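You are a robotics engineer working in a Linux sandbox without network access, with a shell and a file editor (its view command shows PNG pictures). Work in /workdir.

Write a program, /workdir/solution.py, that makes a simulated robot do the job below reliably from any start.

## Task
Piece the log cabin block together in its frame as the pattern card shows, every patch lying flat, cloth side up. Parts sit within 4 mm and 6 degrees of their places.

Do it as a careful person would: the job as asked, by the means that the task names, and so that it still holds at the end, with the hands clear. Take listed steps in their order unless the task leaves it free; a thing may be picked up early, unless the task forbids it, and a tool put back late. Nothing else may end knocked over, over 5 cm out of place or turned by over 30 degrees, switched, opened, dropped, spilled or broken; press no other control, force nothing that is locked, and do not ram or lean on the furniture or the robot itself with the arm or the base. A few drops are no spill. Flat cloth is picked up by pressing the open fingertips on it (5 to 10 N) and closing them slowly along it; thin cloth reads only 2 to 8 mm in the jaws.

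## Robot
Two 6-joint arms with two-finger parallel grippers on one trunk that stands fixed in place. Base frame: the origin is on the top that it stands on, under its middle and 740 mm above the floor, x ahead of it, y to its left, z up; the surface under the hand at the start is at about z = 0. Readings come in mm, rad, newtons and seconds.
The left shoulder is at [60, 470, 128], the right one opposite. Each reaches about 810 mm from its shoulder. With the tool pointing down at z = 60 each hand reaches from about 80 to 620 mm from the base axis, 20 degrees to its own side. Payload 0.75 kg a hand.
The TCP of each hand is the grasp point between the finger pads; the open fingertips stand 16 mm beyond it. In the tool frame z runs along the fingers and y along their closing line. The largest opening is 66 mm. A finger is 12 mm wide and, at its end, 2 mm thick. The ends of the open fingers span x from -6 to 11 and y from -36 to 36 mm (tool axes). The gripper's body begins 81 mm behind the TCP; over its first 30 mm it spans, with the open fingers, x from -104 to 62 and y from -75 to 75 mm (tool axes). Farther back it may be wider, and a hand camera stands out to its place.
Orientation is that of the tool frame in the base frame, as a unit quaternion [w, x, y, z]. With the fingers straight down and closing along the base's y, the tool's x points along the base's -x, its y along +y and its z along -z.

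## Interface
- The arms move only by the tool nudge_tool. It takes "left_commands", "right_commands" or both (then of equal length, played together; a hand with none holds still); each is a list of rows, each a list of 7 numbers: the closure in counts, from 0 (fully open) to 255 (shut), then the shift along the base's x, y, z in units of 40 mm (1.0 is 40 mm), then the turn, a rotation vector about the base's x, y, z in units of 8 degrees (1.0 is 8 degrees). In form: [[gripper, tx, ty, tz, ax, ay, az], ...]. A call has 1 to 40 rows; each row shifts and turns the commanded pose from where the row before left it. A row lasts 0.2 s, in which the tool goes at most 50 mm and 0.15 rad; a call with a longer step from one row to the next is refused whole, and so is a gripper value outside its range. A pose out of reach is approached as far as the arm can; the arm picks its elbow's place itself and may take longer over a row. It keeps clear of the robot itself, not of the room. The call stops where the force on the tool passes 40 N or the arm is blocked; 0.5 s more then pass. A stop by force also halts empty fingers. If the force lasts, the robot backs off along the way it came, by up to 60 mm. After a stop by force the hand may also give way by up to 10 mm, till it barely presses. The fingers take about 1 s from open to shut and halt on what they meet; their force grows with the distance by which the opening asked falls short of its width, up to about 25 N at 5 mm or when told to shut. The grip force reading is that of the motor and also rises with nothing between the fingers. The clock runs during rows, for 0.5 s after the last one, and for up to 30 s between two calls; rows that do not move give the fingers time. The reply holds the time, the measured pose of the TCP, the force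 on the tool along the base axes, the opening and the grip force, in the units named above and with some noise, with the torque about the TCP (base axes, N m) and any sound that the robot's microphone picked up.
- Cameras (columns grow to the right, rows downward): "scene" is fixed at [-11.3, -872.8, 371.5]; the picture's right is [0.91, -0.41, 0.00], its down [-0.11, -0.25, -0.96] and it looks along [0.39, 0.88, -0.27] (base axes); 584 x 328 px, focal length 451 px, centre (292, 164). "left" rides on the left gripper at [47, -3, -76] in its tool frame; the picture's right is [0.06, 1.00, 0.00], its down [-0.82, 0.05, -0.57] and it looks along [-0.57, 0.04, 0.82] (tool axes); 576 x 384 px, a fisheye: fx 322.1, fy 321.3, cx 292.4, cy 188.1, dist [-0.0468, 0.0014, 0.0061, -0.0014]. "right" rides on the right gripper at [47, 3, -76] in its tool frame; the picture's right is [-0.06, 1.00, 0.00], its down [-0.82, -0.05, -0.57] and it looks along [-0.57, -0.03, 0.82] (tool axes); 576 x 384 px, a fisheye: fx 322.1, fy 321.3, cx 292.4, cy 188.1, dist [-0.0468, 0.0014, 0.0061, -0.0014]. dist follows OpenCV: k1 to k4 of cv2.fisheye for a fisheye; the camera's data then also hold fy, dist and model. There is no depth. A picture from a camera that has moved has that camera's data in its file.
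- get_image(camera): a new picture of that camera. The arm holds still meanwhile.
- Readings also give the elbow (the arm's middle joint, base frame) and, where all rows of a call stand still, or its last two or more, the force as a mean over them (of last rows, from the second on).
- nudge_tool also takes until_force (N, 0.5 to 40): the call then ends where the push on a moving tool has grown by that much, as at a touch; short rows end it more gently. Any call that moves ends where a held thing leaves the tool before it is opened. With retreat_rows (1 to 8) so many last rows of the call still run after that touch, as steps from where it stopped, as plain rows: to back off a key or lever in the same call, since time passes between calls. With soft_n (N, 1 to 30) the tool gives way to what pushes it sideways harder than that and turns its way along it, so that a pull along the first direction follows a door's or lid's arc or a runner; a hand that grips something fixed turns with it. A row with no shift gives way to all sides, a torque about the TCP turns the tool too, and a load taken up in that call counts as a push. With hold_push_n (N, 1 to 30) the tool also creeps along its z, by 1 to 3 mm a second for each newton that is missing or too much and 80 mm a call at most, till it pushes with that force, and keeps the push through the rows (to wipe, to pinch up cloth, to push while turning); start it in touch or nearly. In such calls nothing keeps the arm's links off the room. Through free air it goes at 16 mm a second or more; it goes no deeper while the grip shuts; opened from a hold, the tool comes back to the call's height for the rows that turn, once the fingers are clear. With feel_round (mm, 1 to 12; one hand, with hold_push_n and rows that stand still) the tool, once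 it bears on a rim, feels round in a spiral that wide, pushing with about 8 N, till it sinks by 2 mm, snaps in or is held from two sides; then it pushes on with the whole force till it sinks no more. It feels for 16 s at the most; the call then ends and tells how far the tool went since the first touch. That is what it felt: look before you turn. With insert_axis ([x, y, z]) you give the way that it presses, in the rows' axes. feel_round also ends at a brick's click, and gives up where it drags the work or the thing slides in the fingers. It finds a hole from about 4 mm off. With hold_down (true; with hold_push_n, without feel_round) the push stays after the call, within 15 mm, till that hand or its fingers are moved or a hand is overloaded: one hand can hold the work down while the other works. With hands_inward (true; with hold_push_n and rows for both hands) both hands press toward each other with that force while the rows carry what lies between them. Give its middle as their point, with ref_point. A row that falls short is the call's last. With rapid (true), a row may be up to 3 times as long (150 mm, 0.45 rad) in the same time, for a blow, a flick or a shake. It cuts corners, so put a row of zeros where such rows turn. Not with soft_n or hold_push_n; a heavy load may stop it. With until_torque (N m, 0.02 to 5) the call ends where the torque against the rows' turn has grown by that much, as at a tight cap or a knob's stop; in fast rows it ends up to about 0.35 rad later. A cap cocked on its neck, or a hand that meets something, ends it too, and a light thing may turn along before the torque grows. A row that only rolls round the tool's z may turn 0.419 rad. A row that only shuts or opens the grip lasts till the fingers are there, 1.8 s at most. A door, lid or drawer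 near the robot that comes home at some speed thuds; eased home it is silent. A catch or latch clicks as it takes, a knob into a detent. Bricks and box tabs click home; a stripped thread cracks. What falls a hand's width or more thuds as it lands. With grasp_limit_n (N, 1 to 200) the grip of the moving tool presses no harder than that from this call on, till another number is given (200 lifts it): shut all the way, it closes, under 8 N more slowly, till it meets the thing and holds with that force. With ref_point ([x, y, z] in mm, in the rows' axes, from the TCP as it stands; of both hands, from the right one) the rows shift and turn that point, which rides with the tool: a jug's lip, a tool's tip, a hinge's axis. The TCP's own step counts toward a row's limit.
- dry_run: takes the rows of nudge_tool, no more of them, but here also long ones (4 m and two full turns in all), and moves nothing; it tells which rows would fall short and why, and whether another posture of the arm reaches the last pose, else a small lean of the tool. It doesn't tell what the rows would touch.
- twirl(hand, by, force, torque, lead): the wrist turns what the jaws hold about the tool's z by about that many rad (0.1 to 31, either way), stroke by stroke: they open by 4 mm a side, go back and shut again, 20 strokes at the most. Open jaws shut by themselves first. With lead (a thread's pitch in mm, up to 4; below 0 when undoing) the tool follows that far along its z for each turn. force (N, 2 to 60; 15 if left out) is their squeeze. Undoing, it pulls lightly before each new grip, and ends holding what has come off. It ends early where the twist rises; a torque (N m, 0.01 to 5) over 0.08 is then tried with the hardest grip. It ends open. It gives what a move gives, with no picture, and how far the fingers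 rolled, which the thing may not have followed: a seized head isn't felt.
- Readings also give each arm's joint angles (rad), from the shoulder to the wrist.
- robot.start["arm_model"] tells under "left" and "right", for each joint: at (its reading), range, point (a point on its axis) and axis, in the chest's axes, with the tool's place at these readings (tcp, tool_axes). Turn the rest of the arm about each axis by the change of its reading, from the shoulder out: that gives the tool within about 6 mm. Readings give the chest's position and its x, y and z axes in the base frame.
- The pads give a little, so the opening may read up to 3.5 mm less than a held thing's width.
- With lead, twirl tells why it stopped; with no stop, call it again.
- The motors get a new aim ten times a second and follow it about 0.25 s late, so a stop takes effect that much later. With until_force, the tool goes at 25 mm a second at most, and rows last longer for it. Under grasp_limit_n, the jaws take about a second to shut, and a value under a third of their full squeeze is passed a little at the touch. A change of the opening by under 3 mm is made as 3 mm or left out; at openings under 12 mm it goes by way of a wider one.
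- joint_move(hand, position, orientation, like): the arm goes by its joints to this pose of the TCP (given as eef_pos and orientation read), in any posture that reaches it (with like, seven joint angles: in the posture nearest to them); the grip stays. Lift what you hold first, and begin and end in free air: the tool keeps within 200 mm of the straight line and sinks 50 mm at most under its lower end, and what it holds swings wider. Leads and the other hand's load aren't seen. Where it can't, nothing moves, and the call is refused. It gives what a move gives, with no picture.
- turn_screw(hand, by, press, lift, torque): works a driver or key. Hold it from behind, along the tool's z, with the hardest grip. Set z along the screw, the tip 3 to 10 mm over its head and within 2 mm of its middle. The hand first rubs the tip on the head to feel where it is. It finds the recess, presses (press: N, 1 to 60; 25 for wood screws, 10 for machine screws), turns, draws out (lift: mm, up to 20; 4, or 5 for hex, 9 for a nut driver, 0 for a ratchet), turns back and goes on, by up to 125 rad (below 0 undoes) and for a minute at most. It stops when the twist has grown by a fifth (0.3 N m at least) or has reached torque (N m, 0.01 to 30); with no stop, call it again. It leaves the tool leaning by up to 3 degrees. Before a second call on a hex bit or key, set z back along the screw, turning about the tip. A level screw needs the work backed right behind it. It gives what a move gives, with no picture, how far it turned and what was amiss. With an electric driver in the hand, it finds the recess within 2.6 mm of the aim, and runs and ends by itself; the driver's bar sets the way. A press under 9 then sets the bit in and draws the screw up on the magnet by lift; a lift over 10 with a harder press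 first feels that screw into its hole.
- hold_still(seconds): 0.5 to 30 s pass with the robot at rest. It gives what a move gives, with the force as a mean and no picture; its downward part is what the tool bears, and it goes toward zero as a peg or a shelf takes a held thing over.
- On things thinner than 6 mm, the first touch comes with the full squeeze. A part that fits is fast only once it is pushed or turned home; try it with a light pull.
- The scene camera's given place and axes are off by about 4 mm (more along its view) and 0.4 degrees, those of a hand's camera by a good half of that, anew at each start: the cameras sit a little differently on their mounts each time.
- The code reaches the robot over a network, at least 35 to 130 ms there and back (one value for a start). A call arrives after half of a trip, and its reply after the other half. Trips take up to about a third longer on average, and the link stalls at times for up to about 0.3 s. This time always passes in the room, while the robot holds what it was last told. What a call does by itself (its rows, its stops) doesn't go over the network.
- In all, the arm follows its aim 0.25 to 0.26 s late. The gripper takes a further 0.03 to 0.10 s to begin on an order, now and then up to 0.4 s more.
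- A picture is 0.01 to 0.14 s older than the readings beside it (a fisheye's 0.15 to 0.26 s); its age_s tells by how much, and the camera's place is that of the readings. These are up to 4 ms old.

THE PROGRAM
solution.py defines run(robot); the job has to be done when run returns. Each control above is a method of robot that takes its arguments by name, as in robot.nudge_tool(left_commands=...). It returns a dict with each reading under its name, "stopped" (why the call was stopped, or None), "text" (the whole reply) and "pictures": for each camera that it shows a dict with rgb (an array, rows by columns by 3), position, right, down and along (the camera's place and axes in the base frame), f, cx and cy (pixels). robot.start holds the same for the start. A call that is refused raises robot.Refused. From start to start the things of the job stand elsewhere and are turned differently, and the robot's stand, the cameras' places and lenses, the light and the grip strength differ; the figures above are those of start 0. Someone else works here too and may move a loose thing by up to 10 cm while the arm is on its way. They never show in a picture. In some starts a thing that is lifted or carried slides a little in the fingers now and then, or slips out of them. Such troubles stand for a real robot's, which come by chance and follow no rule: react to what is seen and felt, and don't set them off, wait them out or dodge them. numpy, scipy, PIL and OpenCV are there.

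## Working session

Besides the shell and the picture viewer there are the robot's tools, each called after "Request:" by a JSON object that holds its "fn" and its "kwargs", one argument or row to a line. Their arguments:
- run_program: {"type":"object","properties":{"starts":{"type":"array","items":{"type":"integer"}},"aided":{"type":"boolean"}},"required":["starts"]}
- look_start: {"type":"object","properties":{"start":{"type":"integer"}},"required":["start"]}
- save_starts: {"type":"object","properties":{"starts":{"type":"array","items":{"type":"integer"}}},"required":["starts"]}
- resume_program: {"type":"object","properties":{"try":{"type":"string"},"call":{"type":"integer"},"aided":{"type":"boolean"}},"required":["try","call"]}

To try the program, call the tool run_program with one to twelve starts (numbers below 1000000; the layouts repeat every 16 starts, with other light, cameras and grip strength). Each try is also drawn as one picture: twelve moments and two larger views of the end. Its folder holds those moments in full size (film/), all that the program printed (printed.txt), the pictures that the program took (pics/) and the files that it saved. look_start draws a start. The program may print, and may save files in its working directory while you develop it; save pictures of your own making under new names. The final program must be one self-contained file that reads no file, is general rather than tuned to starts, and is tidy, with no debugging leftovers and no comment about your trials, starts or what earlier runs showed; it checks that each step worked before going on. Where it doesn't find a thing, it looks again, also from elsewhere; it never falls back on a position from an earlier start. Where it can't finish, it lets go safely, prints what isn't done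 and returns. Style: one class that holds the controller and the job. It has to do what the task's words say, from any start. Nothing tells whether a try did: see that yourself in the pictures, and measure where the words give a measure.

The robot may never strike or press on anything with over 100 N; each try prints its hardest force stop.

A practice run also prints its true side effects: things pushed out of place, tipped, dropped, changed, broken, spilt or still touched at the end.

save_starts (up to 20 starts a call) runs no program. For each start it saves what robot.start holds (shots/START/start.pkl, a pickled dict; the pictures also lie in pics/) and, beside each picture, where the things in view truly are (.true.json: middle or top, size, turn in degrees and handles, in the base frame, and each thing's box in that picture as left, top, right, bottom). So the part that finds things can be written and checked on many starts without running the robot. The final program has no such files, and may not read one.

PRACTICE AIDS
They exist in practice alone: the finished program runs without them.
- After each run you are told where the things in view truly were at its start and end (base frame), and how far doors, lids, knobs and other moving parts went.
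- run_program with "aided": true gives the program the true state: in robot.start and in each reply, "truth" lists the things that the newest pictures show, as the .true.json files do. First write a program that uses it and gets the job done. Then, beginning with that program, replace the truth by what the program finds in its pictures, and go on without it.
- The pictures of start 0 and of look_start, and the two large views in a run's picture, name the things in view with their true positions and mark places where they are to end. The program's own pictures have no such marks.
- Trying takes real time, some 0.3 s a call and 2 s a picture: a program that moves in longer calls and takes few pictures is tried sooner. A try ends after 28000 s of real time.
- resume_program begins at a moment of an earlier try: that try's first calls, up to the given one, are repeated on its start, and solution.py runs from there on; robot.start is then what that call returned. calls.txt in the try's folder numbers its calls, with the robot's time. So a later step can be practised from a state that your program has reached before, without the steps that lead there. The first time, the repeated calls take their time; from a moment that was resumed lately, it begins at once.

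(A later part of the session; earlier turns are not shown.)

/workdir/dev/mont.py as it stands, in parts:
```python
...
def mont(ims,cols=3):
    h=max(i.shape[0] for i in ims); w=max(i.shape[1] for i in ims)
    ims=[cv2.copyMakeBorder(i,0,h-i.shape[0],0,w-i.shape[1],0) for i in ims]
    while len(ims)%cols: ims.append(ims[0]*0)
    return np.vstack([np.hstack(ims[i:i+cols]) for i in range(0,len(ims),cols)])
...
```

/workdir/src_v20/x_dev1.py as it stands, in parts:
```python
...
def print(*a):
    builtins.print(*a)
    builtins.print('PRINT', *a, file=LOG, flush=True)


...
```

Request:
{"fn": "run_program", "kwargs": {
  "starts": [312,313,314,315,316,317,318,319,320,321,322,323],
  "aided": false
}}

```text
start 312: the program ran to its end; ended at 878 s after 478 calls; force stops 0; side effects: none; picture: runs/057_start312/film.png
truly, at the start (base frame, mm): red patch square middle [429.0, 341.0, 9.0], turned 21.0 degrees; cream patch square middle [461.0, -146.0, 9.0], turned 59.0 degrees; yellow patch strip middle [403.0, 493.0, 9.0], turned 2.0 degrees; green patch strip middle [437.0, -363.0, 9.0], turned -139.0 degrees; teal patch strip middle [517.0, -146.0, 9.0], turned -89.0 degrees; pink patch strip middle [334.0, 406.0, 9.0], turned 131.0 degrees; white patch strip middle [339.0, -301.0, 9.0], turned -1.0 degrees; blue patch strip middle [190.0, 232.0, 9.0], turned -92.0 degrees; purple patch strip middle [550.0, 401.0, 9.0], turned 57.0 degrees; orange patch strip middle [365.0, -224.0, 9.0], turned -166.0 degrees; beige patch strip middle [357.0, 271.0, 9.0], turned 1.0 degrees; brown patch strip middle [137.0, -301.0, 9.0], turned 159.0 degrees; black patch strip middle [343.0, 200.0, 9.0], turned 10.0 degrees; block frame middle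 [360.0, 5.0, 9.0], turned -90.0 degrees; pattern card middle [666.0, 47.0, 133.0], turned -85.0 degrees
truly, at the end (base frame, mm): red patch square middle [362.0, 6.0, 17.0], turned -180.0 degrees; cream patch square middle [360.0, -24.0, 17.0], turned 90.0 degrees; yellow patch strip middle [389.0, -9.0, 17.0], turned 91.0 degrees; green patch strip middle [373.0, 34.0, 17.0], turned 0.0 degrees; teal patch strip middle [331.0, 4.0, 17.0], turned -90.0 degrees; pink patch strip middle [360.0, -53.0, 17.0], turned 0.0 degrees; white patch strip middle [419.0, -9.0, 17.0], turned -90.0 degrees; blue patch strip middle [375.0, 62.0, 17.0], turned 0.0 degrees; purple patch strip middle [303.0, 5.0, 17.0], turned -90.0 degrees; orange patch strip middle [362.0, -80.0, 17.0], turned -180.0 degrees; beige patch strip middle [446.0, -8.0, 17.0], turned 90.0 degrees; brown patch strip middle [373.0, 90.0, 17.0], turned 0.0 degrees; black patch strip middle [276.0, 5.0, 17.0], turned -90.0 degrees
The block is pieced together.

start 313: the program ran to its end; ended at 900 s after 481 calls; force stops 0; side effects: none; picture: runs/057_start313/film.png
truly, at the start (base frame, mm): red patch square middle [322.0, 357.0, 9.0], turned 72.0 degrees; cream patch square middle [589.0, -236.0, 9.0], turned 124.0 degrees; yellow patch strip middle [495.0, 223.0, 9.0], turned -15.0 degrees; green patch strip middle [92.0, -128.0, 9.0], turned 165.0 degrees; teal patch strip middle [111.0, -281.0, 9.0], turned -112.0 degrees; pink patch strip middle [460.0, 455.0, 9.0], turned -172.0 degrees; white patch strip middle [168.0, -112.0, 9.0], turned -83.0 degrees; blue patch strip middle [286.0, 237.0, 9.0], turned 8.0 degrees; purple patch strip middle [211.0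, 362.0, 9.0], turned 4.0 degrees; orange patch strip middle [441.0, -392.0, 9.0], turned -44.0 degrees; beige patch strip middle [395.0, 298.0, 9.0], turned -3.0 degrees; brown patch strip middle [416.0, -174.0, 9.0], turned 160.0 degrees; black patch strip middle [386.0, 159.0, 9.0], turned -2.0 degrees; block frame middle [360.0, 5.0, 9.0], turned -90.0 degrees; pattern card middle [671.0, 86.0, 133.0], turned -95.0 degrees
truly, at the end (base frame, mm): red patch square middle [360.0, 5.0, 17.0], turned -90.0 degrees; cream patch square middle [360.0, -24.0, 17.0], turned -180.0 degrees; yellow patch strip middle [390.0, -9.0, 17.0], turned -90.0 degrees; green patch strip middle [374.0, 34.0, 17.0], turned 0.0 degrees; teal patch strip middle [331.0, 5.0, 17.0], turned -90.0 degrees; pink patch strip middle [361.0, -53.0, 17.0], turned 0.0 degrees; white patch strip middle [418.0, -9.0, 17.0], turned 90.0 degrees; blue patch strip middle [374.0, 62.0, 17.0], turned 0.0 degrees; purple patch strip middle [303.0, 3.0, 17.0], turned -90.0 degrees; orange patch strip middle [361.0, -80.0, 17.0], turned 0.0 degrees; beige patch strip middle [446.0, -8.0, 17.0], turned 90.0 degrees; brown patch strip middle [374.0, 90.0, 17.0], turned 0.0 degrees; black patch strip middle [276.0, 5.0, 17.0], turned -90.0 degrees
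the pink patch slipped out of the fingers
the teal patch slipped out of the fingers
The block is pieced together.

start 314: the program ran to its end; ended at 741 s after 440 calls; force stops 0; side effects: none; picture: runs/057_start314/film.png
truly, at the start (base frame, mm): red patch square middle [136.0, 260.0, 9.0], turned -38.0 degrees; cream patch square middle [396.0, -290.0, 9.0], turned 103.0 degrees; yellow patch strip middle [248.0, 275.0, 9.0], turned 155.0 degrees; green patch strip middle [325.0, -409.0, 9.0], turned -14.0 degrees; teal patch strip middle [462.0, -322.0, 9.0], turned 81.0 degrees; pink patch strip middle [334.0, 494.0, 9.0], turned -166.0 degrees; white patch strip middle [330.0, -190.0, 9.0], turned -4.0 degrees; blue patch strip middle [412.0, 202.0, 9.0], turned 46.0 degrees; purple patch strip middle [217.0, 400.0, 9.0], turned -40.0 degrees; orange patch strip middle [230.0, -306.0, 9.0], turned 0.0 degrees; beige patch strip middle [383.0, 328.0, 9.0], turned 175.0 degrees; brown patch strip middle [253.0, -245.0, 9.0], turned 0.0 degrees; black patch strip middle [199.0, 188.0, 9.0], turned 177.0 degrees; block frame middle [310.0, 5.0, 9.0], turned -90.0 degrees; pattern card middle [621.0, -24.0, 133.0], turned -85.0 degrees
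truly, at the end (base frame, mm): red patch square middle [311.0, 5.0, 17.0], turned -88.0 degrees; cream patch square middle [311.0, -25.0, 17.0], turned -179.0 degrees; yellow patch strip middle [341.0, -10.0, 17.0], turned 90.0 degrees; green patch strip middle [325.0, 35.0, 17.0], turned 179.0 degrees; teal patch strip middle [281.0, 5.0, 17.0], turned 89.0 degrees; pink patch strip middle [311.0, -53.0, 17.0], turned 0.0 degrees; white patch strip middle [369.0, -10.0, 17.0], turned 90.0 degrees; blue patch strip middle [324.0, 63.0, 17.0], turned 0.0 degrees; purple patch strip middle [253.0, 5.0, 17.0], turned -90.0 degrees; orange patch strip middle [309.0, -80.0, 17.0], turned 0.0 degrees; beige patch strip middle [396.0, -8.0, 17.0], turned -90.0 degrees; brown patch strip middle [324.0, 90.0, 17.0], turned -180.0 degrees; black patch strip middle [225.0, 5.0, 17.0], turned 90.0 degrees
The block is pieced together.

start 315: the program ran to its end; ended at 765 s after 444 calls; force stops 0; side effects: none; picture: runs/057_start315/film.png
truly, at the start (base frame, mm): red patch square middle [438.0, 290.0, 9.0], turned -129.0 degrees; cream patch square middle [208.0, -292.0, 9.0], turned 173.0 degrees; yellow patch strip middle [486.0, 203.0, 9.0], turned 82.0 degrees; green patch strip middle [313.0, -413.0, 9.0], turned -22.0 degrees; teal patch strip middle [412.0, -224.0, 9.0], turned 27.0 degrees; pink patch strip middle [516.0, 356.0, 9.0], turned -18.0 degrees; white patch strip middle [264.0, -244.0, 9.0], turned 5.0 degrees; blue patch strip middle [155.0, 291.0, 9.0], turned -173.0 degrees; purple patch strip middle [224.0, 436.0, 9.0], turned 43.0 degrees; orange patch strip middle [512.0, -409.0, 9.0], turned -102.0 degrees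; beige patch strip middle [199.0, 206.0, 9.0], turned 170.0 degrees; brown patch strip middle [435.0, -356.0, 9.0], turned -98.0 degrees; black patch strip middle [359.0, 137.0, 9.0], turned 4.0 degrees; block frame middle [360.0, -45.0, 9.0], turned -90.0 degrees; pattern card middle [655.0, 58.0, 133.0], turned -88.0 degrees
truly, at the end (base frame, mm): red patch square middle [359.0, -46.0, 17.0], turned 2.0 degrees; cream patch square middle [361.0, -75.0, 17.0], turned 180.0 degrees; yellow patch strip middle [389.0, -59.0, 17.0], turned -90.0 degrees; green patch strip middle [374.0, -15.0, 17.0], turned -179.0 degrees; teal patch strip middle [331.0, -44.0, 17.0], turned 91.0 degrees; pink patch strip middle [359.0, -103.0, 17.0], turned -180.0 degrees; white patch strip middle [419.0, -60.0, 17.0], turned 90.0 degrees; blue patch strip middle [374.0, 13.0, 17.0], turned 0.0 degrees; purple patch strip middle [302.0, -44.0, 17.0], turned 90.0 degrees; orange patch strip middle [359.0, -130.0, 17.0], turned -180.0 degrees; beige patch strip middle [446.0, -59.0, 17.0], turned -90.0 degrees; brown patch strip middle [372.0, 40.0, 17.0], turned 0.0 degrees; black patch strip middle [275.0, -46.0, 17.0], turned -90.0 degrees
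The block is pieced together.

start 316: the program ran to its end; ended at 1018 s after 554 calls; force stops 0; side effects: none; picture: runs/057_start316/film.png
truly, at the start (base frame, mm): red patch square middle [431.0, 232.0, 9.0], turned -166.0 degrees; cream patch square middle [413.0, -336.0, 9.0], turned 140.0 degrees; yellow patch strip middle [242.0, 431.0, 9.0], turned 153.0 degrees; green patch strip middle [291.0, -296.0, 9.0], turned -147.0 degrees; teal patch strip middle [487.0, -238.0, 9.0], turned 26.0 degrees; pink patch strip middle [198.0, 270.0, 9.0], turned -114.0 degrees; white patch strip middle [210.0, -342.0, 9.0], turned -72.0 degrees; blue patch strip middle [348.0, 324.0, 9.0], turned -84.0 degrees; purple patch strip middle [391.0, 430.0, 9.0], turned -13.0 degrees; orange patch strip middle [341.0, -165.0, 9.0], turned -166.0 degrees; beige patch strip middle [614.0, 402.0, 9.0], turned -60.0 degrees; brown patch strip middle [282.0, -236.0, 9.0], turned -3.0 degrees; black patch strip middle [328.0, 162.0, 9.0], turned -6.0 degrees; block frame middle [360.0, 5.0, 9.0], turned -90.0 degrees; pattern card middle [634.0, 59.0, 133.0], turned -97.0 degrees
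truly, at the end (base frame, mm): red patch square middle [362.0, 4.0, 17.0], turned 90.0 degrees; cream patch square middle [360.0, -25.0, 17.0], turned -180.0 degrees; yellow patch strip middle [390.0, -10.0, 17.0], turned -91.0 degrees; green patch strip middle [375.0, 34.0, 17.0], turned 0.0 degrees; teal patch strip middle [331.0, 4.0, 17.0], turned 90.0 degrees; pink patch strip middle [362.0, -54.0, 17.0], turned -180.0 degrees; white patch strip middle [419.0, -8.0, 17.0], turned 90.0 degrees; blue patch strip middle [375.0, 62.0, 17.0], turned 0.0 degrees; purple patch strip middle [303.0, 3.0, 17.0], turned -90.0 degrees; orange patch strip middle [362.0, -81.0, 17.0], turned -180.0 degrees; beige patch strip middle [446.0, -8.0, 17.0], turned -90.0 degrees; brown patch strip middle [374.0, 89.0, 17.0], turned -180.0 degrees; black patch strip middle [276.0, 4.0, 17.0], turned -90.0 degrees
the black patch slipped out of the fingers
the black patch slipped out of the fingers
the brown patch slipped out of the fingers
the yellow patch slipped out of the fingers
The block is pieced together.

start 317: the program ran to its end; ended at 1155 s after 603 calls; force stops 0; side effects: none; picture: runs/057_start317/film.png
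truly, at the start (base frame, mm): red patch square middle [494.0, 415.0, 9.0], turned 77.0 degrees; cream patch square middle [478.0, -344.0, 9.0], turned -155.0 degrees; yellow patch strip middle [635.0, 363.0, 9.0], turned -143.0 degrees; green patch strip middle [589.0, -212.0, 9.0], turned -90.0 degrees; teal patch strip middle [484.0, -221.0, 9.0], turned 16.0 degrees; pink patch strip middle [339.0, 426.0, 9.0], turned -17.0 degrees; white patch strip middle [426.0, -144.0, 9.0], turned 177.0 degrees; blue patch strip middle [225.0, 471.0, 9.0], turned -106.0 degrees; purple patch strip middle [436.0, 292.0, 9.0], turned 44.0 degrees; orange patch strip middle [284.0, -323.0, 9.0], turned -29.0 degrees; beige patch strip middle [262.0, 309.0, 9.0], turned -145.0 degrees; brown patch strip middle [155.0, -150.0, 9.0], turned 177.0 degrees; black patch strip middle [240.0, 172.0, 9.0], turned 172.0 degrees; block frame middle [360.0, 5.0, 9.0], turned -90.0 degrees; pattern card middle [612.0, 80.0, 133.0], turned -89.0 degrees
truly, at the end (base frame, mm): red patch square middle [361.0, 5.0, 17.0], turned -90.0 degrees; cream patch square middle [362.0, -23.0, 17.0], turned -90.0 degrees; yellow patch strip middle [389.0, -11.0, 17.0], turned -90.0 degrees; green patch strip middle [373.0, 34.0, 17.0], turned -180.0 degrees; teal patch strip middle [331.0, 4.0, 17.0], turned 90.0 degrees; pink patch strip middle [361.0, -53.0, 17.0], turned -180.0 degrees; white patch strip middle [418.0, -10.0, 17.0], turned 90.0 degrees; blue patch strip middle [374.0, 62.0, 17.0], turned -180.0 degrees; purple patch strip middle [303.0, 4.0, 17.0], turned -90.0 degrees; orange patch strip middle [360.0, -81.0, 17.0], turned 0.0 degrees; beige patch strip middle [446.0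, -11.0, 17.0], turned -90.0 degrees; brown patch strip middle [372.0, 89.0, 17.0], turned 0.0 degrees; black patch strip middle [275.0, 4.0, 17.0], turned 90.0 degrees
the yellow patch is not where it should be
the yellow patch is not where it should be
the yellow patch is not where it should be
The block is pieced together.

start 318: the program ran to its end; ended at 819 s after 466 calls; force stops 0; side effects: none; picture: runs/057_start318/film.png
truly, at the start (base frame, mm): red patch square middle [319.0, 252.0, 9.0], turned 90.0 degrees; cream patch square middle [414.0, -275.0, 9.0], turned -62.0 degrees; yellow patch strip middle [405.0, 419.0, 9.0], turned -98.0 degrees; green patch strip middle [418.0, -195.0, 9.0], turned 60.0 degrees; teal patch strip middle [247.0, -408.0, 9.0], turned -165.0 degrees; pink patch strip middle [465.0, 179.0, 9.0], turned -156.0 degrees; white patch strip middle [189.0, 22.0, 9.0], turned -70.0 degrees; blue patch strip middle [277.0, 451.0, 9.0], turned -155.0 degrees; purple patch strip middle [481.0, 317.0, 9.0], turned -173.0 degrees; orange patch strip middle [518.0, -411.0, 9.0], turned 177.0 degrees; beige patch strip middle [196.0, 293.0, 9.0], turned -45.0 degrees; brown patch strip middle [146.0, -148.0, 9.0], turned -30.0 degrees; black patch strip middle [229.0, 173.0, 9.0], turned -2.0 degrees; block frame middle [360.0, 5.0, 9.0], turned -90.0 degrees; pattern card middle [663.0, 18.0, 133.0], turned -89.0 degrees
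truly, at the end (base frame, mm): red patch square middle [362.0, 6.0, 17.0], turned -90.0 degrees; cream patch square middle [361.0, -24.0, 17.0], turned 0.0 degrees; yellow patch strip middle [390.0, -7.0, 17.0], turned -89.0 degrees; green patch strip middle [375.0, 35.0, 17.0], turned -179.0 degrees; teal patch strip middle [332.0, 4.0, 17.0], turned -90.0 degrees; pink patch strip middle [361.0, -52.0, 17.0], turned -180.0 degrees; white patch strip middle [418.0, -9.0, 17.0], turned 90.0 degrees; blue patch strip middle [374.0, 63.0, 17.0], turned -180.0 degrees; purple patch strip middle [305.0, 7.0, 17.0], turned 90.0 degrees; orange patch strip middle [361.0, -80.0, 17.0], turned -180.0 degrees; beige patch strip middle [446.0, -9.0, 17.0], turned 90.0 degrees; brown patch strip middle [373.0, 91.0, 17.0], turned 0.0 degrees; black patch strip middle [275.0, 4.0, 17.0], turned -90.0 degrees
The block is pieced together.

start 319: the program ran to its end; ended at 908 s after 523 calls; force stops 0; side effects: none; picture: runs/057_start319/film.png
truly, at the start (base frame, mm): red patch square middle [447.0, 376.0, 9.0], turned -75.0 degrees; cream patch square middle [534.0, -354.0, 9.0], turned -141.0 degrees; yellow patch strip middle [534.0, 251.0, 9.0], turned -63.0 degrees; green patch strip middle [475.0, -355.0, 9.0], turned 65.0 degrees; teal patch strip middle [209.0, -366.0, 9.0], turned -86.0 degrees; pink patch strip middle [544.0, 373.0, 9.0], turned 165.0 degrees; white patch strip middle [243.0, -162.0, 9.0], turned -17.0 degrees; blue patch strip middle [158.0, 30.0, 9.0], turned -78.0 degrees; purple patch strip middle [190.0, 420.0, 9.0], turned 76.0 degrees; orange patch strip middle [380.0, -339.0, 9.0], turned 82.0 degrees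; beige patch strip middle [325.0, 284.0, 9.0], turned 26.0 degrees; brown patch strip middle [314.0, -227.0, 9.0], turned -2.0 degrees; black patch strip middle [261.0, 187.0, 9.0], turned -175.0 degrees; block frame middle [360.0, 5.0, 9.0], turned -90.0 degrees; pattern card middle [686.0, 10.0, 133.0], turned -92.0 degrees
truly, at the end (base frame, mm): red patch square middle [359.0, 6.0, 17.0], turned -90.0 degrees; cream patch square middle [361.0, -22.0, 17.0], turned -90.0 degrees; yellow patch strip middle [388.0, -8.0, 17.0], turned -90.0 degrees; green patch strip middle [374.0, 33.0, 17.0], turned 179.0 degrees; teal patch strip middle [332.0, 6.0, 17.0], turned 90.0 degrees; pink patch strip middle [360.0, -53.0, 17.0], turned 0.0 degrees; white patch strip middle [418.0, -9.0, 17.0], turned -90.0 degrees; blue patch strip middle [375.0, 63.0, 17.0], turned 0.0 degrees; purple patch strip middle [305.0, 7.0, 17.0], turned -90.0 degrees; orange patch strip middle [360.0, -80.0, 17.0], turned 0.0 degrees; beige patch strip middle [446.0, -8.0, 17.0], turned 90.0 degrees; brown patch strip middle [374.0, 90.0, 17.0], turned -180.0 degrees; black patch strip middle [275.0, 6.0, 17.0], turned 90.0 degrees
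the beige patch is not where it was
The block is pieced together.

start 320: the program ran to its end; ended at 836 s after 473 calls; force stops 0; side effects: none; picture: runs/057_start320/film.png
truly, at the start (base frame, mm): red patch square middle [516.0, -73.0, 9.0], turned -160.0 degrees; cream patch square middle [390.0, -148.0, 9.0], turned 84.0 degrees; yellow patch strip middle [220.0, 389.0, 9.0], turned 78.0 degrees; green patch strip middle [499.0, -381.0, 9.0], turned -113.0 degrees; teal patch strip middle [531.0, -273.0, 9.0], turned -98.0 degrees; pink patch strip middle [525.0, 365.0, 9.0], turned -39.0 degrees; white patch strip middle [439.0, -254.0, 9.0], turned 38.0 degrees; blue patch strip middle [372.0, 520.0, 9.0], turned -153.0 degrees; purple patch strip middle [531.0, 208.0, 9.0], turned 91.0 degrees; orange patch strip middle [256.0, -180.0, 9.0], turned -30.0 degrees; beige patch strip middle [363.0, 319.0, 9.0], turned -30.0 degrees; brown patch strip middle [269.0, -359.0, 9.0], turned 177.0 degrees; black patch strip middle [261.0, 176.0, 9.0], turned 2.0 degrees; block frame middle [360.0, 5.0, 9.0], turned -90.0 degrees; pattern card middle [676.0, 17.0, 133.0], turned -90.0 degrees
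truly, at the end (base frame, mm): red patch square middle [361.0, 3.0, 17.0], turned -90.0 degrees; cream patch square middle [361.0, -25.0, 17.0], turned 90.0 degrees; yellow patch strip middle [390.0, -12.0, 17.0], turned -90.0 degrees; green patch strip middle [374.0, 33.0, 17.0], turned -1.0 degrees; teal patch strip middle [332.0, 7.0, 17.0], turned -90.0 degrees; pink patch strip middle [362.0, -54.0, 17.0], turned 0.0 degrees; white patch strip middle [419.0, -8.0, 17.0], turned -90.0 degrees; blue patch strip middle [375.0, 62.0, 17.0], turned 180.0 degrees; purple patch strip middle [303.0, 5.0, 17.0], turned 90.0 degrees; orange patch strip middle [362.0, -81.0, 17.0], turned 0.0 degrees; beige patch strip middle [446.0, -10.0, 17.0], turned 90.0 degrees; brown patch strip middle [375.0, 90.0, 17.0], turned 0.0 degrees; black patch strip middle [276.0, 4.0, 17.0], turned -90.0 degrees
The block is pieced together.

start 321: the program ran to its end; ended at 920 s after 513 calls; force stops 0; side effects: none; picture: runs/057_start321/film.png
truly, at the start (base frame, mm): red patch square middle [397.0, 136.0, 9.0], turned -163.0 degrees; cream patch square middle [248.0, -490.0, 9.0], turned 178.0 degrees; yellow patch strip middle [477.0, 89.0, 9.0], turned -42.0 degrees; green patch strip middle [329.0, -507.0, 9.0], turned -2.0 degrees; teal patch strip middle [449.0, -271.0, 9.0], turned 76.0 degrees; pink patch strip middle [384.0, 367.0, 9.0], turned 5.0 degrees; white patch strip middle [298.0, -247.0, 9.0], turned -3.0 degrees; blue patch strip middle [240.0, 196.0, 9.0], turned 133.0 degrees; purple patch strip middle [213.0, 335.0, 9.0], turned -29.0 degrees; orange patch strip middle [511.0, -489.0, 9.0], turned -105.0 degrees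; beige patch strip middle [430.0, 248.0, 9.0], turned -14.0 degrees; brown patch strip middle [276.0, -348.0, 9.0], turned -14.0 degrees; black patch strip middle [261.0, 63.0, 9.0], turned -3.0 degrees; block frame middle [360.0, -95.0, 9.0], turned -90.0 degrees; pattern card middle [675.0, -101.0, 133.0], turned -94.0 degrees
truly, at the end (base frame, mm): red patch square middle [361.0, -94.0, 17.0], turned 0.0 degrees; cream patch square middle [361.0, -123.0, 17.0], turned -92.0 degrees; yellow patch strip middle [391.0, -108.0, 17.0], turned -90.0 degrees; green patch strip middle [374.0, -65.0, 17.0], turned -1.0 degrees; teal patch strip middle [332.0, -94.0, 17.0], turned 90.0 degrees; pink patch strip middle [360.0, -152.0, 17.0], turned 179.0 degrees; white patch strip middle [418.0, -110.0, 17.0], turned 90.0 degrees; blue patch strip middle [375.0, -37.0, 17.0], turned 0.0 degrees; purple patch strip middle [303.0, -95.0, 17.0], turned 90.0 degrees; orange patch strip middle [360.0, -179.0, 17.0], turned 180.0 degrees; beige patch strip middle [446.0, -108.0, 17.0], turned -90.0 degrees; brown patch strip middle [373.0, -9.0, 17.0], turned -180.0 degrees; black patch strip middle [275.0, -94.0, 17.0], turned -90.0 degrees
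the black patch is not where it was
the orange patch is not where it was
The block is pieced together.

start 322: the program ran to its end; ended at 941 s after 516 calls; force stops 0; side effects: none; picture: runs/057_start322/film.png
truly, at the start (base frame, mm): red patch square middle [386.0, 418.0, 9.0], turned 39.0 degrees; cream patch square middle [299.0, -179.0, 9.0], turned 119.0 degrees; yellow patch strip middle [591.0, 325.0, 9.0], turned 85.0 degrees; green patch strip middle [517.0, -371.0, 9.0], turned 89.0 degrees; teal patch strip middle [460.0, -395.0, 9.0], turned 95.0 degrees; pink patch strip middle [423.0, 282.0, 9.0], turned 155.0 degrees; white patch strip middle [140.0, -99.0, 9.0], turned -81.0 degrees; blue patch strip middle [217.0, 229.0, 9.0], turned 12.0 degrees; purple patch strip middle [263.0, 397.0, 9.0], turned -137.0 degrees; orange patch strip middle [276.0, -322.0, 9.0], turned -103.0 degrees; beige patch strip middle [231.0, 299.0, 9.0], turned -4.0 degrees; brown patch strip middle [429.0, -260.0, 9.0], turned 170.0 degrees; black patch strip middle [394.0, 197.0, 9.0], turned 1.0 degrees; block frame middle [360.0, 5.0, 9.0], turned -90.0 degrees; pattern card middle [687.0, -35.0, 133.0], turned -96.0 degrees
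truly, at the end (base frame, mm): red patch square middle [362.0, 3.0, 17.0], turned 88.0 degrees; cream patch square middle [361.0, -25.0, 17.0], turned 180.0 degrees; yellow patch strip middle [391.0, -10.0, 17.0], turned -90.0 degrees; green patch strip middle [375.0, 34.0, 17.0], turned 0.0 degrees; teal patch strip middle [333.0, 3.0, 17.0], turned 90.0 degrees; pink patch strip middle [362.0, -54.0, 17.0], turned 0.0 degrees; white patch strip middle [418.0, -9.0, 17.0], turned 91.0 degrees; blue patch strip middle [375.0, 62.0, 17.0], turned 0.0 degrees; purple patch strip middle [303.0, 4.0, 17.0], turned 90.0 degrees; orange patch strip middle [361.0, -81.0, 17.0], turned 180.0 degrees; beige patch strip middle [446.0, -9.0, 17.0], turned 90.0 degrees; brown patch strip middle [374.0, 89.0, 17.0], turned 0.0 degrees; black patch strip middle [276.0, 4.0, 17.0], turned -90.0 degrees
the green patch is not where it was
the green patch slipped out of the fingers
The block is pieced together.

start 323: the program ran to its end; ended at 917 s after 502 calls; force stops 0; side effects: none; picture: runs/057_start323/film.png
truly, at the start (base frame, mm): red patch square middle [494.0, 200.0, 9.0], turned 127.0 degrees; cream patch square middle [520.0, -125.0, 9.0], turned -100.0 degrees; yellow patch strip middle [474.0, 410.0, 9.0], turned -58.0 degrees; green patch strip middle [616.0, -313.0, 9.0], turned -59.0 degrees; teal patch strip middle [516.0, -241.0, 9.0], turned 92.0 degrees; pink patch strip middle [158.0, 53.0, 9.0], turned 84.0 degrees; white patch strip middle [114.0, -55.0, 9.0], turned -164.0 degrees; blue patch strip middle [150.0, 286.0, 9.0], turned 99.0 degrees; purple patch strip middle [313.0, 432.0, 9.0], turned -93.0 degrees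; orange patch strip middle [334.0, -378.0, 9.0], turned 177.0 degrees; beige patch strip middle [438.0, 281.0, 9.0], turned 12.0 degrees; brown patch strip middle [396.0, -254.0, 9.0], turned -66.0 degrees; black patch strip middle [338.0, 191.0, 9.0], turned 2.0 degrees; block frame middle [360.0, 5.0, 9.0], turned -90.0 degrees; pattern card middle [655.0, -23.0, 133.0], turned -92.0 degrees
truly, at the end (base frame, mm): red patch square middle [360.0, 5.0, 17.0], turned 1.0 degrees; cream patch square middle [360.0, -25.0, 17.0], turned 90.0 degrees; yellow patch strip middle [390.0, -9.0, 17.0], turned 90.0 degrees; green patch strip middle [375.0, 35.0, 17.0], turned -180.0 degrees; teal patch strip middle [331.0, 4.0, 17.0], turned 90.0 degrees; pink patch strip middle [361.0, -53.0, 17.0], turned 1.0 degrees; white patch strip middle [418.0, -9.0, 17.0], turned 90.0 degrees; blue patch strip middle [375.0, 63.0, 17.0], turned -180.0 degrees; purple patch strip middle [304.0, 4.0, 17.0], turned -90.0 degrees; orange patch strip middle [360.0, -81.0, 17.0], turned -180.0 degrees; beige patch strip middle [446.0, -8.0, 17.0], turned 90.0 degrees; brown patch strip middle [373.0, 90.0, 17.0], turned 0.0 degrees; black patch strip middle [276.0, 6.0, 17.0], turned -90.0 degrees
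the beige patch is not where it was
The block is pieced together.
```

```bash
cd /workdir; python3 - <<'P'
import numpy as np,glob,cv2,sys
sys.path.insert(0,'dev'); from mont import mont
SL=dict(red=(0,0),cream=(0,-28),yellow=(28,-14),green=(14,28),teal=(-28,0),pink=(0,-56),white=(56,-14),blue=(14,56),purple=(-56,0),orange=(0,-84),beige=(84,-14),brown=(14,84),black=(-84,0))
R={312:((360,5),"362 6 360 -24 389 -9 373 34 331 4 360 -53 419 -9 375 62 303 5 362 -80 446 -8 373 90 276 5"),
313:((360,5),"360 5 360 -24 390 -9 374 34 331 5 361 -53 418 -9 374 62 303 3 361 -80 446 -8 374 90 276 5"),
314:((310,5),"311 5 311 -25 341 -10 325 35 281 5 311 -53 369 -10 324 63 253 5 309 -80 396 -8 324 90 225 5"),
315:((360,-45),"359 -46 361 -75 389 -59 374 -15 331 -44 359 -103 419 -60 374 13 302 -44 359 -130 446 -59 372 40 275 -46"),
316:((360,5),"362 4 360 -25 390 -10 375 34 331 4 362 -54 419 -8 375 62 303 3 362 -81 446 -8 374 89 276 4"),
317:((360,5),"361 5 362 -23 389 -11 373 34 331 4 361 -53 418 -10 374 62 303 4 360 -81 446 -11 372 89 275 4"),
318:((360,5),"362 6 361 -24 390 -7 375 35 332 4 361 -52 418 -9 374 63 305 7 361 -80 446 -9 373 91 275 4"),
319:((360,5),"359 6 361 -22 388 -8 374 33 332 6 360 -53 418 -9 375 63 305 7 360 -80 446 -8 374 90 275 6"),
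320:((360,5),"361 3 361 -25 390 -12 374 33 332 7 362 -54 419 -8 375 62 303 5 362 -81 446 -10 375 90 276 4"),
321:((360,-95),"361 -94 361 -123 391 -108 374 -65 332 -94 360 -152 418 -110 375 -37 303 -95 360 -179 446 -108 373 -9 275 -94"),
322:((360,5),"362 3 361 -25 391 -10 375 34 333 3 362 -54 418 -9 375 62 303 4 361 -81 446 -9 374 89 276 4"),
323:((360,5),"360 5 360 -25 390 -9 375 35 331 4 361 -53 418 -9 375 63 304 4 360 -81 446 -8 373 90 276 6")}
ims=[]
for k,(f,s) in R.items():
    p=np.array(s.split(),float).reshape(-1,2)-f-np.array(list(SL.values())); d=np.hypot(*p.T)
    print(k,' '.join('%s %.1f'%(list(SL)[i],d[i]) for i in np.argsort(-d)[:3]))
    fs=sorted(glob.glob(f'runs/057_start{k}/pics/*.png'),key=lambda f:int(f.split('/')[-1].split('_')[0]))
    im=cv2.imread(fs[-1])[:300,100:480]; cv2.putText(im,str(k),(5,20),0,0.6,(0,255,255),2); ims.append(im)
cv2.imwrite('/tmp/m.png',mont(ims,4))
P
cmp solution.py final_v20.py && echo same
```

```text
312 white 3.0 red 2.2 beige 2.2
313 pink 2.2 purple 2.2 beige 2.2
314 yellow 3.2 white 3.2 green 2.2
315 white 3.2 cream 2.2 pink 2.2
316 pink 3.6 white 3.2 orange 2.8
317 beige 2.8 yellow 2.2 white 2.2
318 yellow 2.8 red 2.2 green 2.2
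319 blue 2.2 purple 2.2 beige 2.2
320 yellow 3.6 pink 3.6 white 3.2
321 yellow 3.2 blue 2.2 white 2.2
322 pink 3.6 yellow 3.2 red 2.8
323 green 2.2 pink 2.2 blue 2.2
same
```

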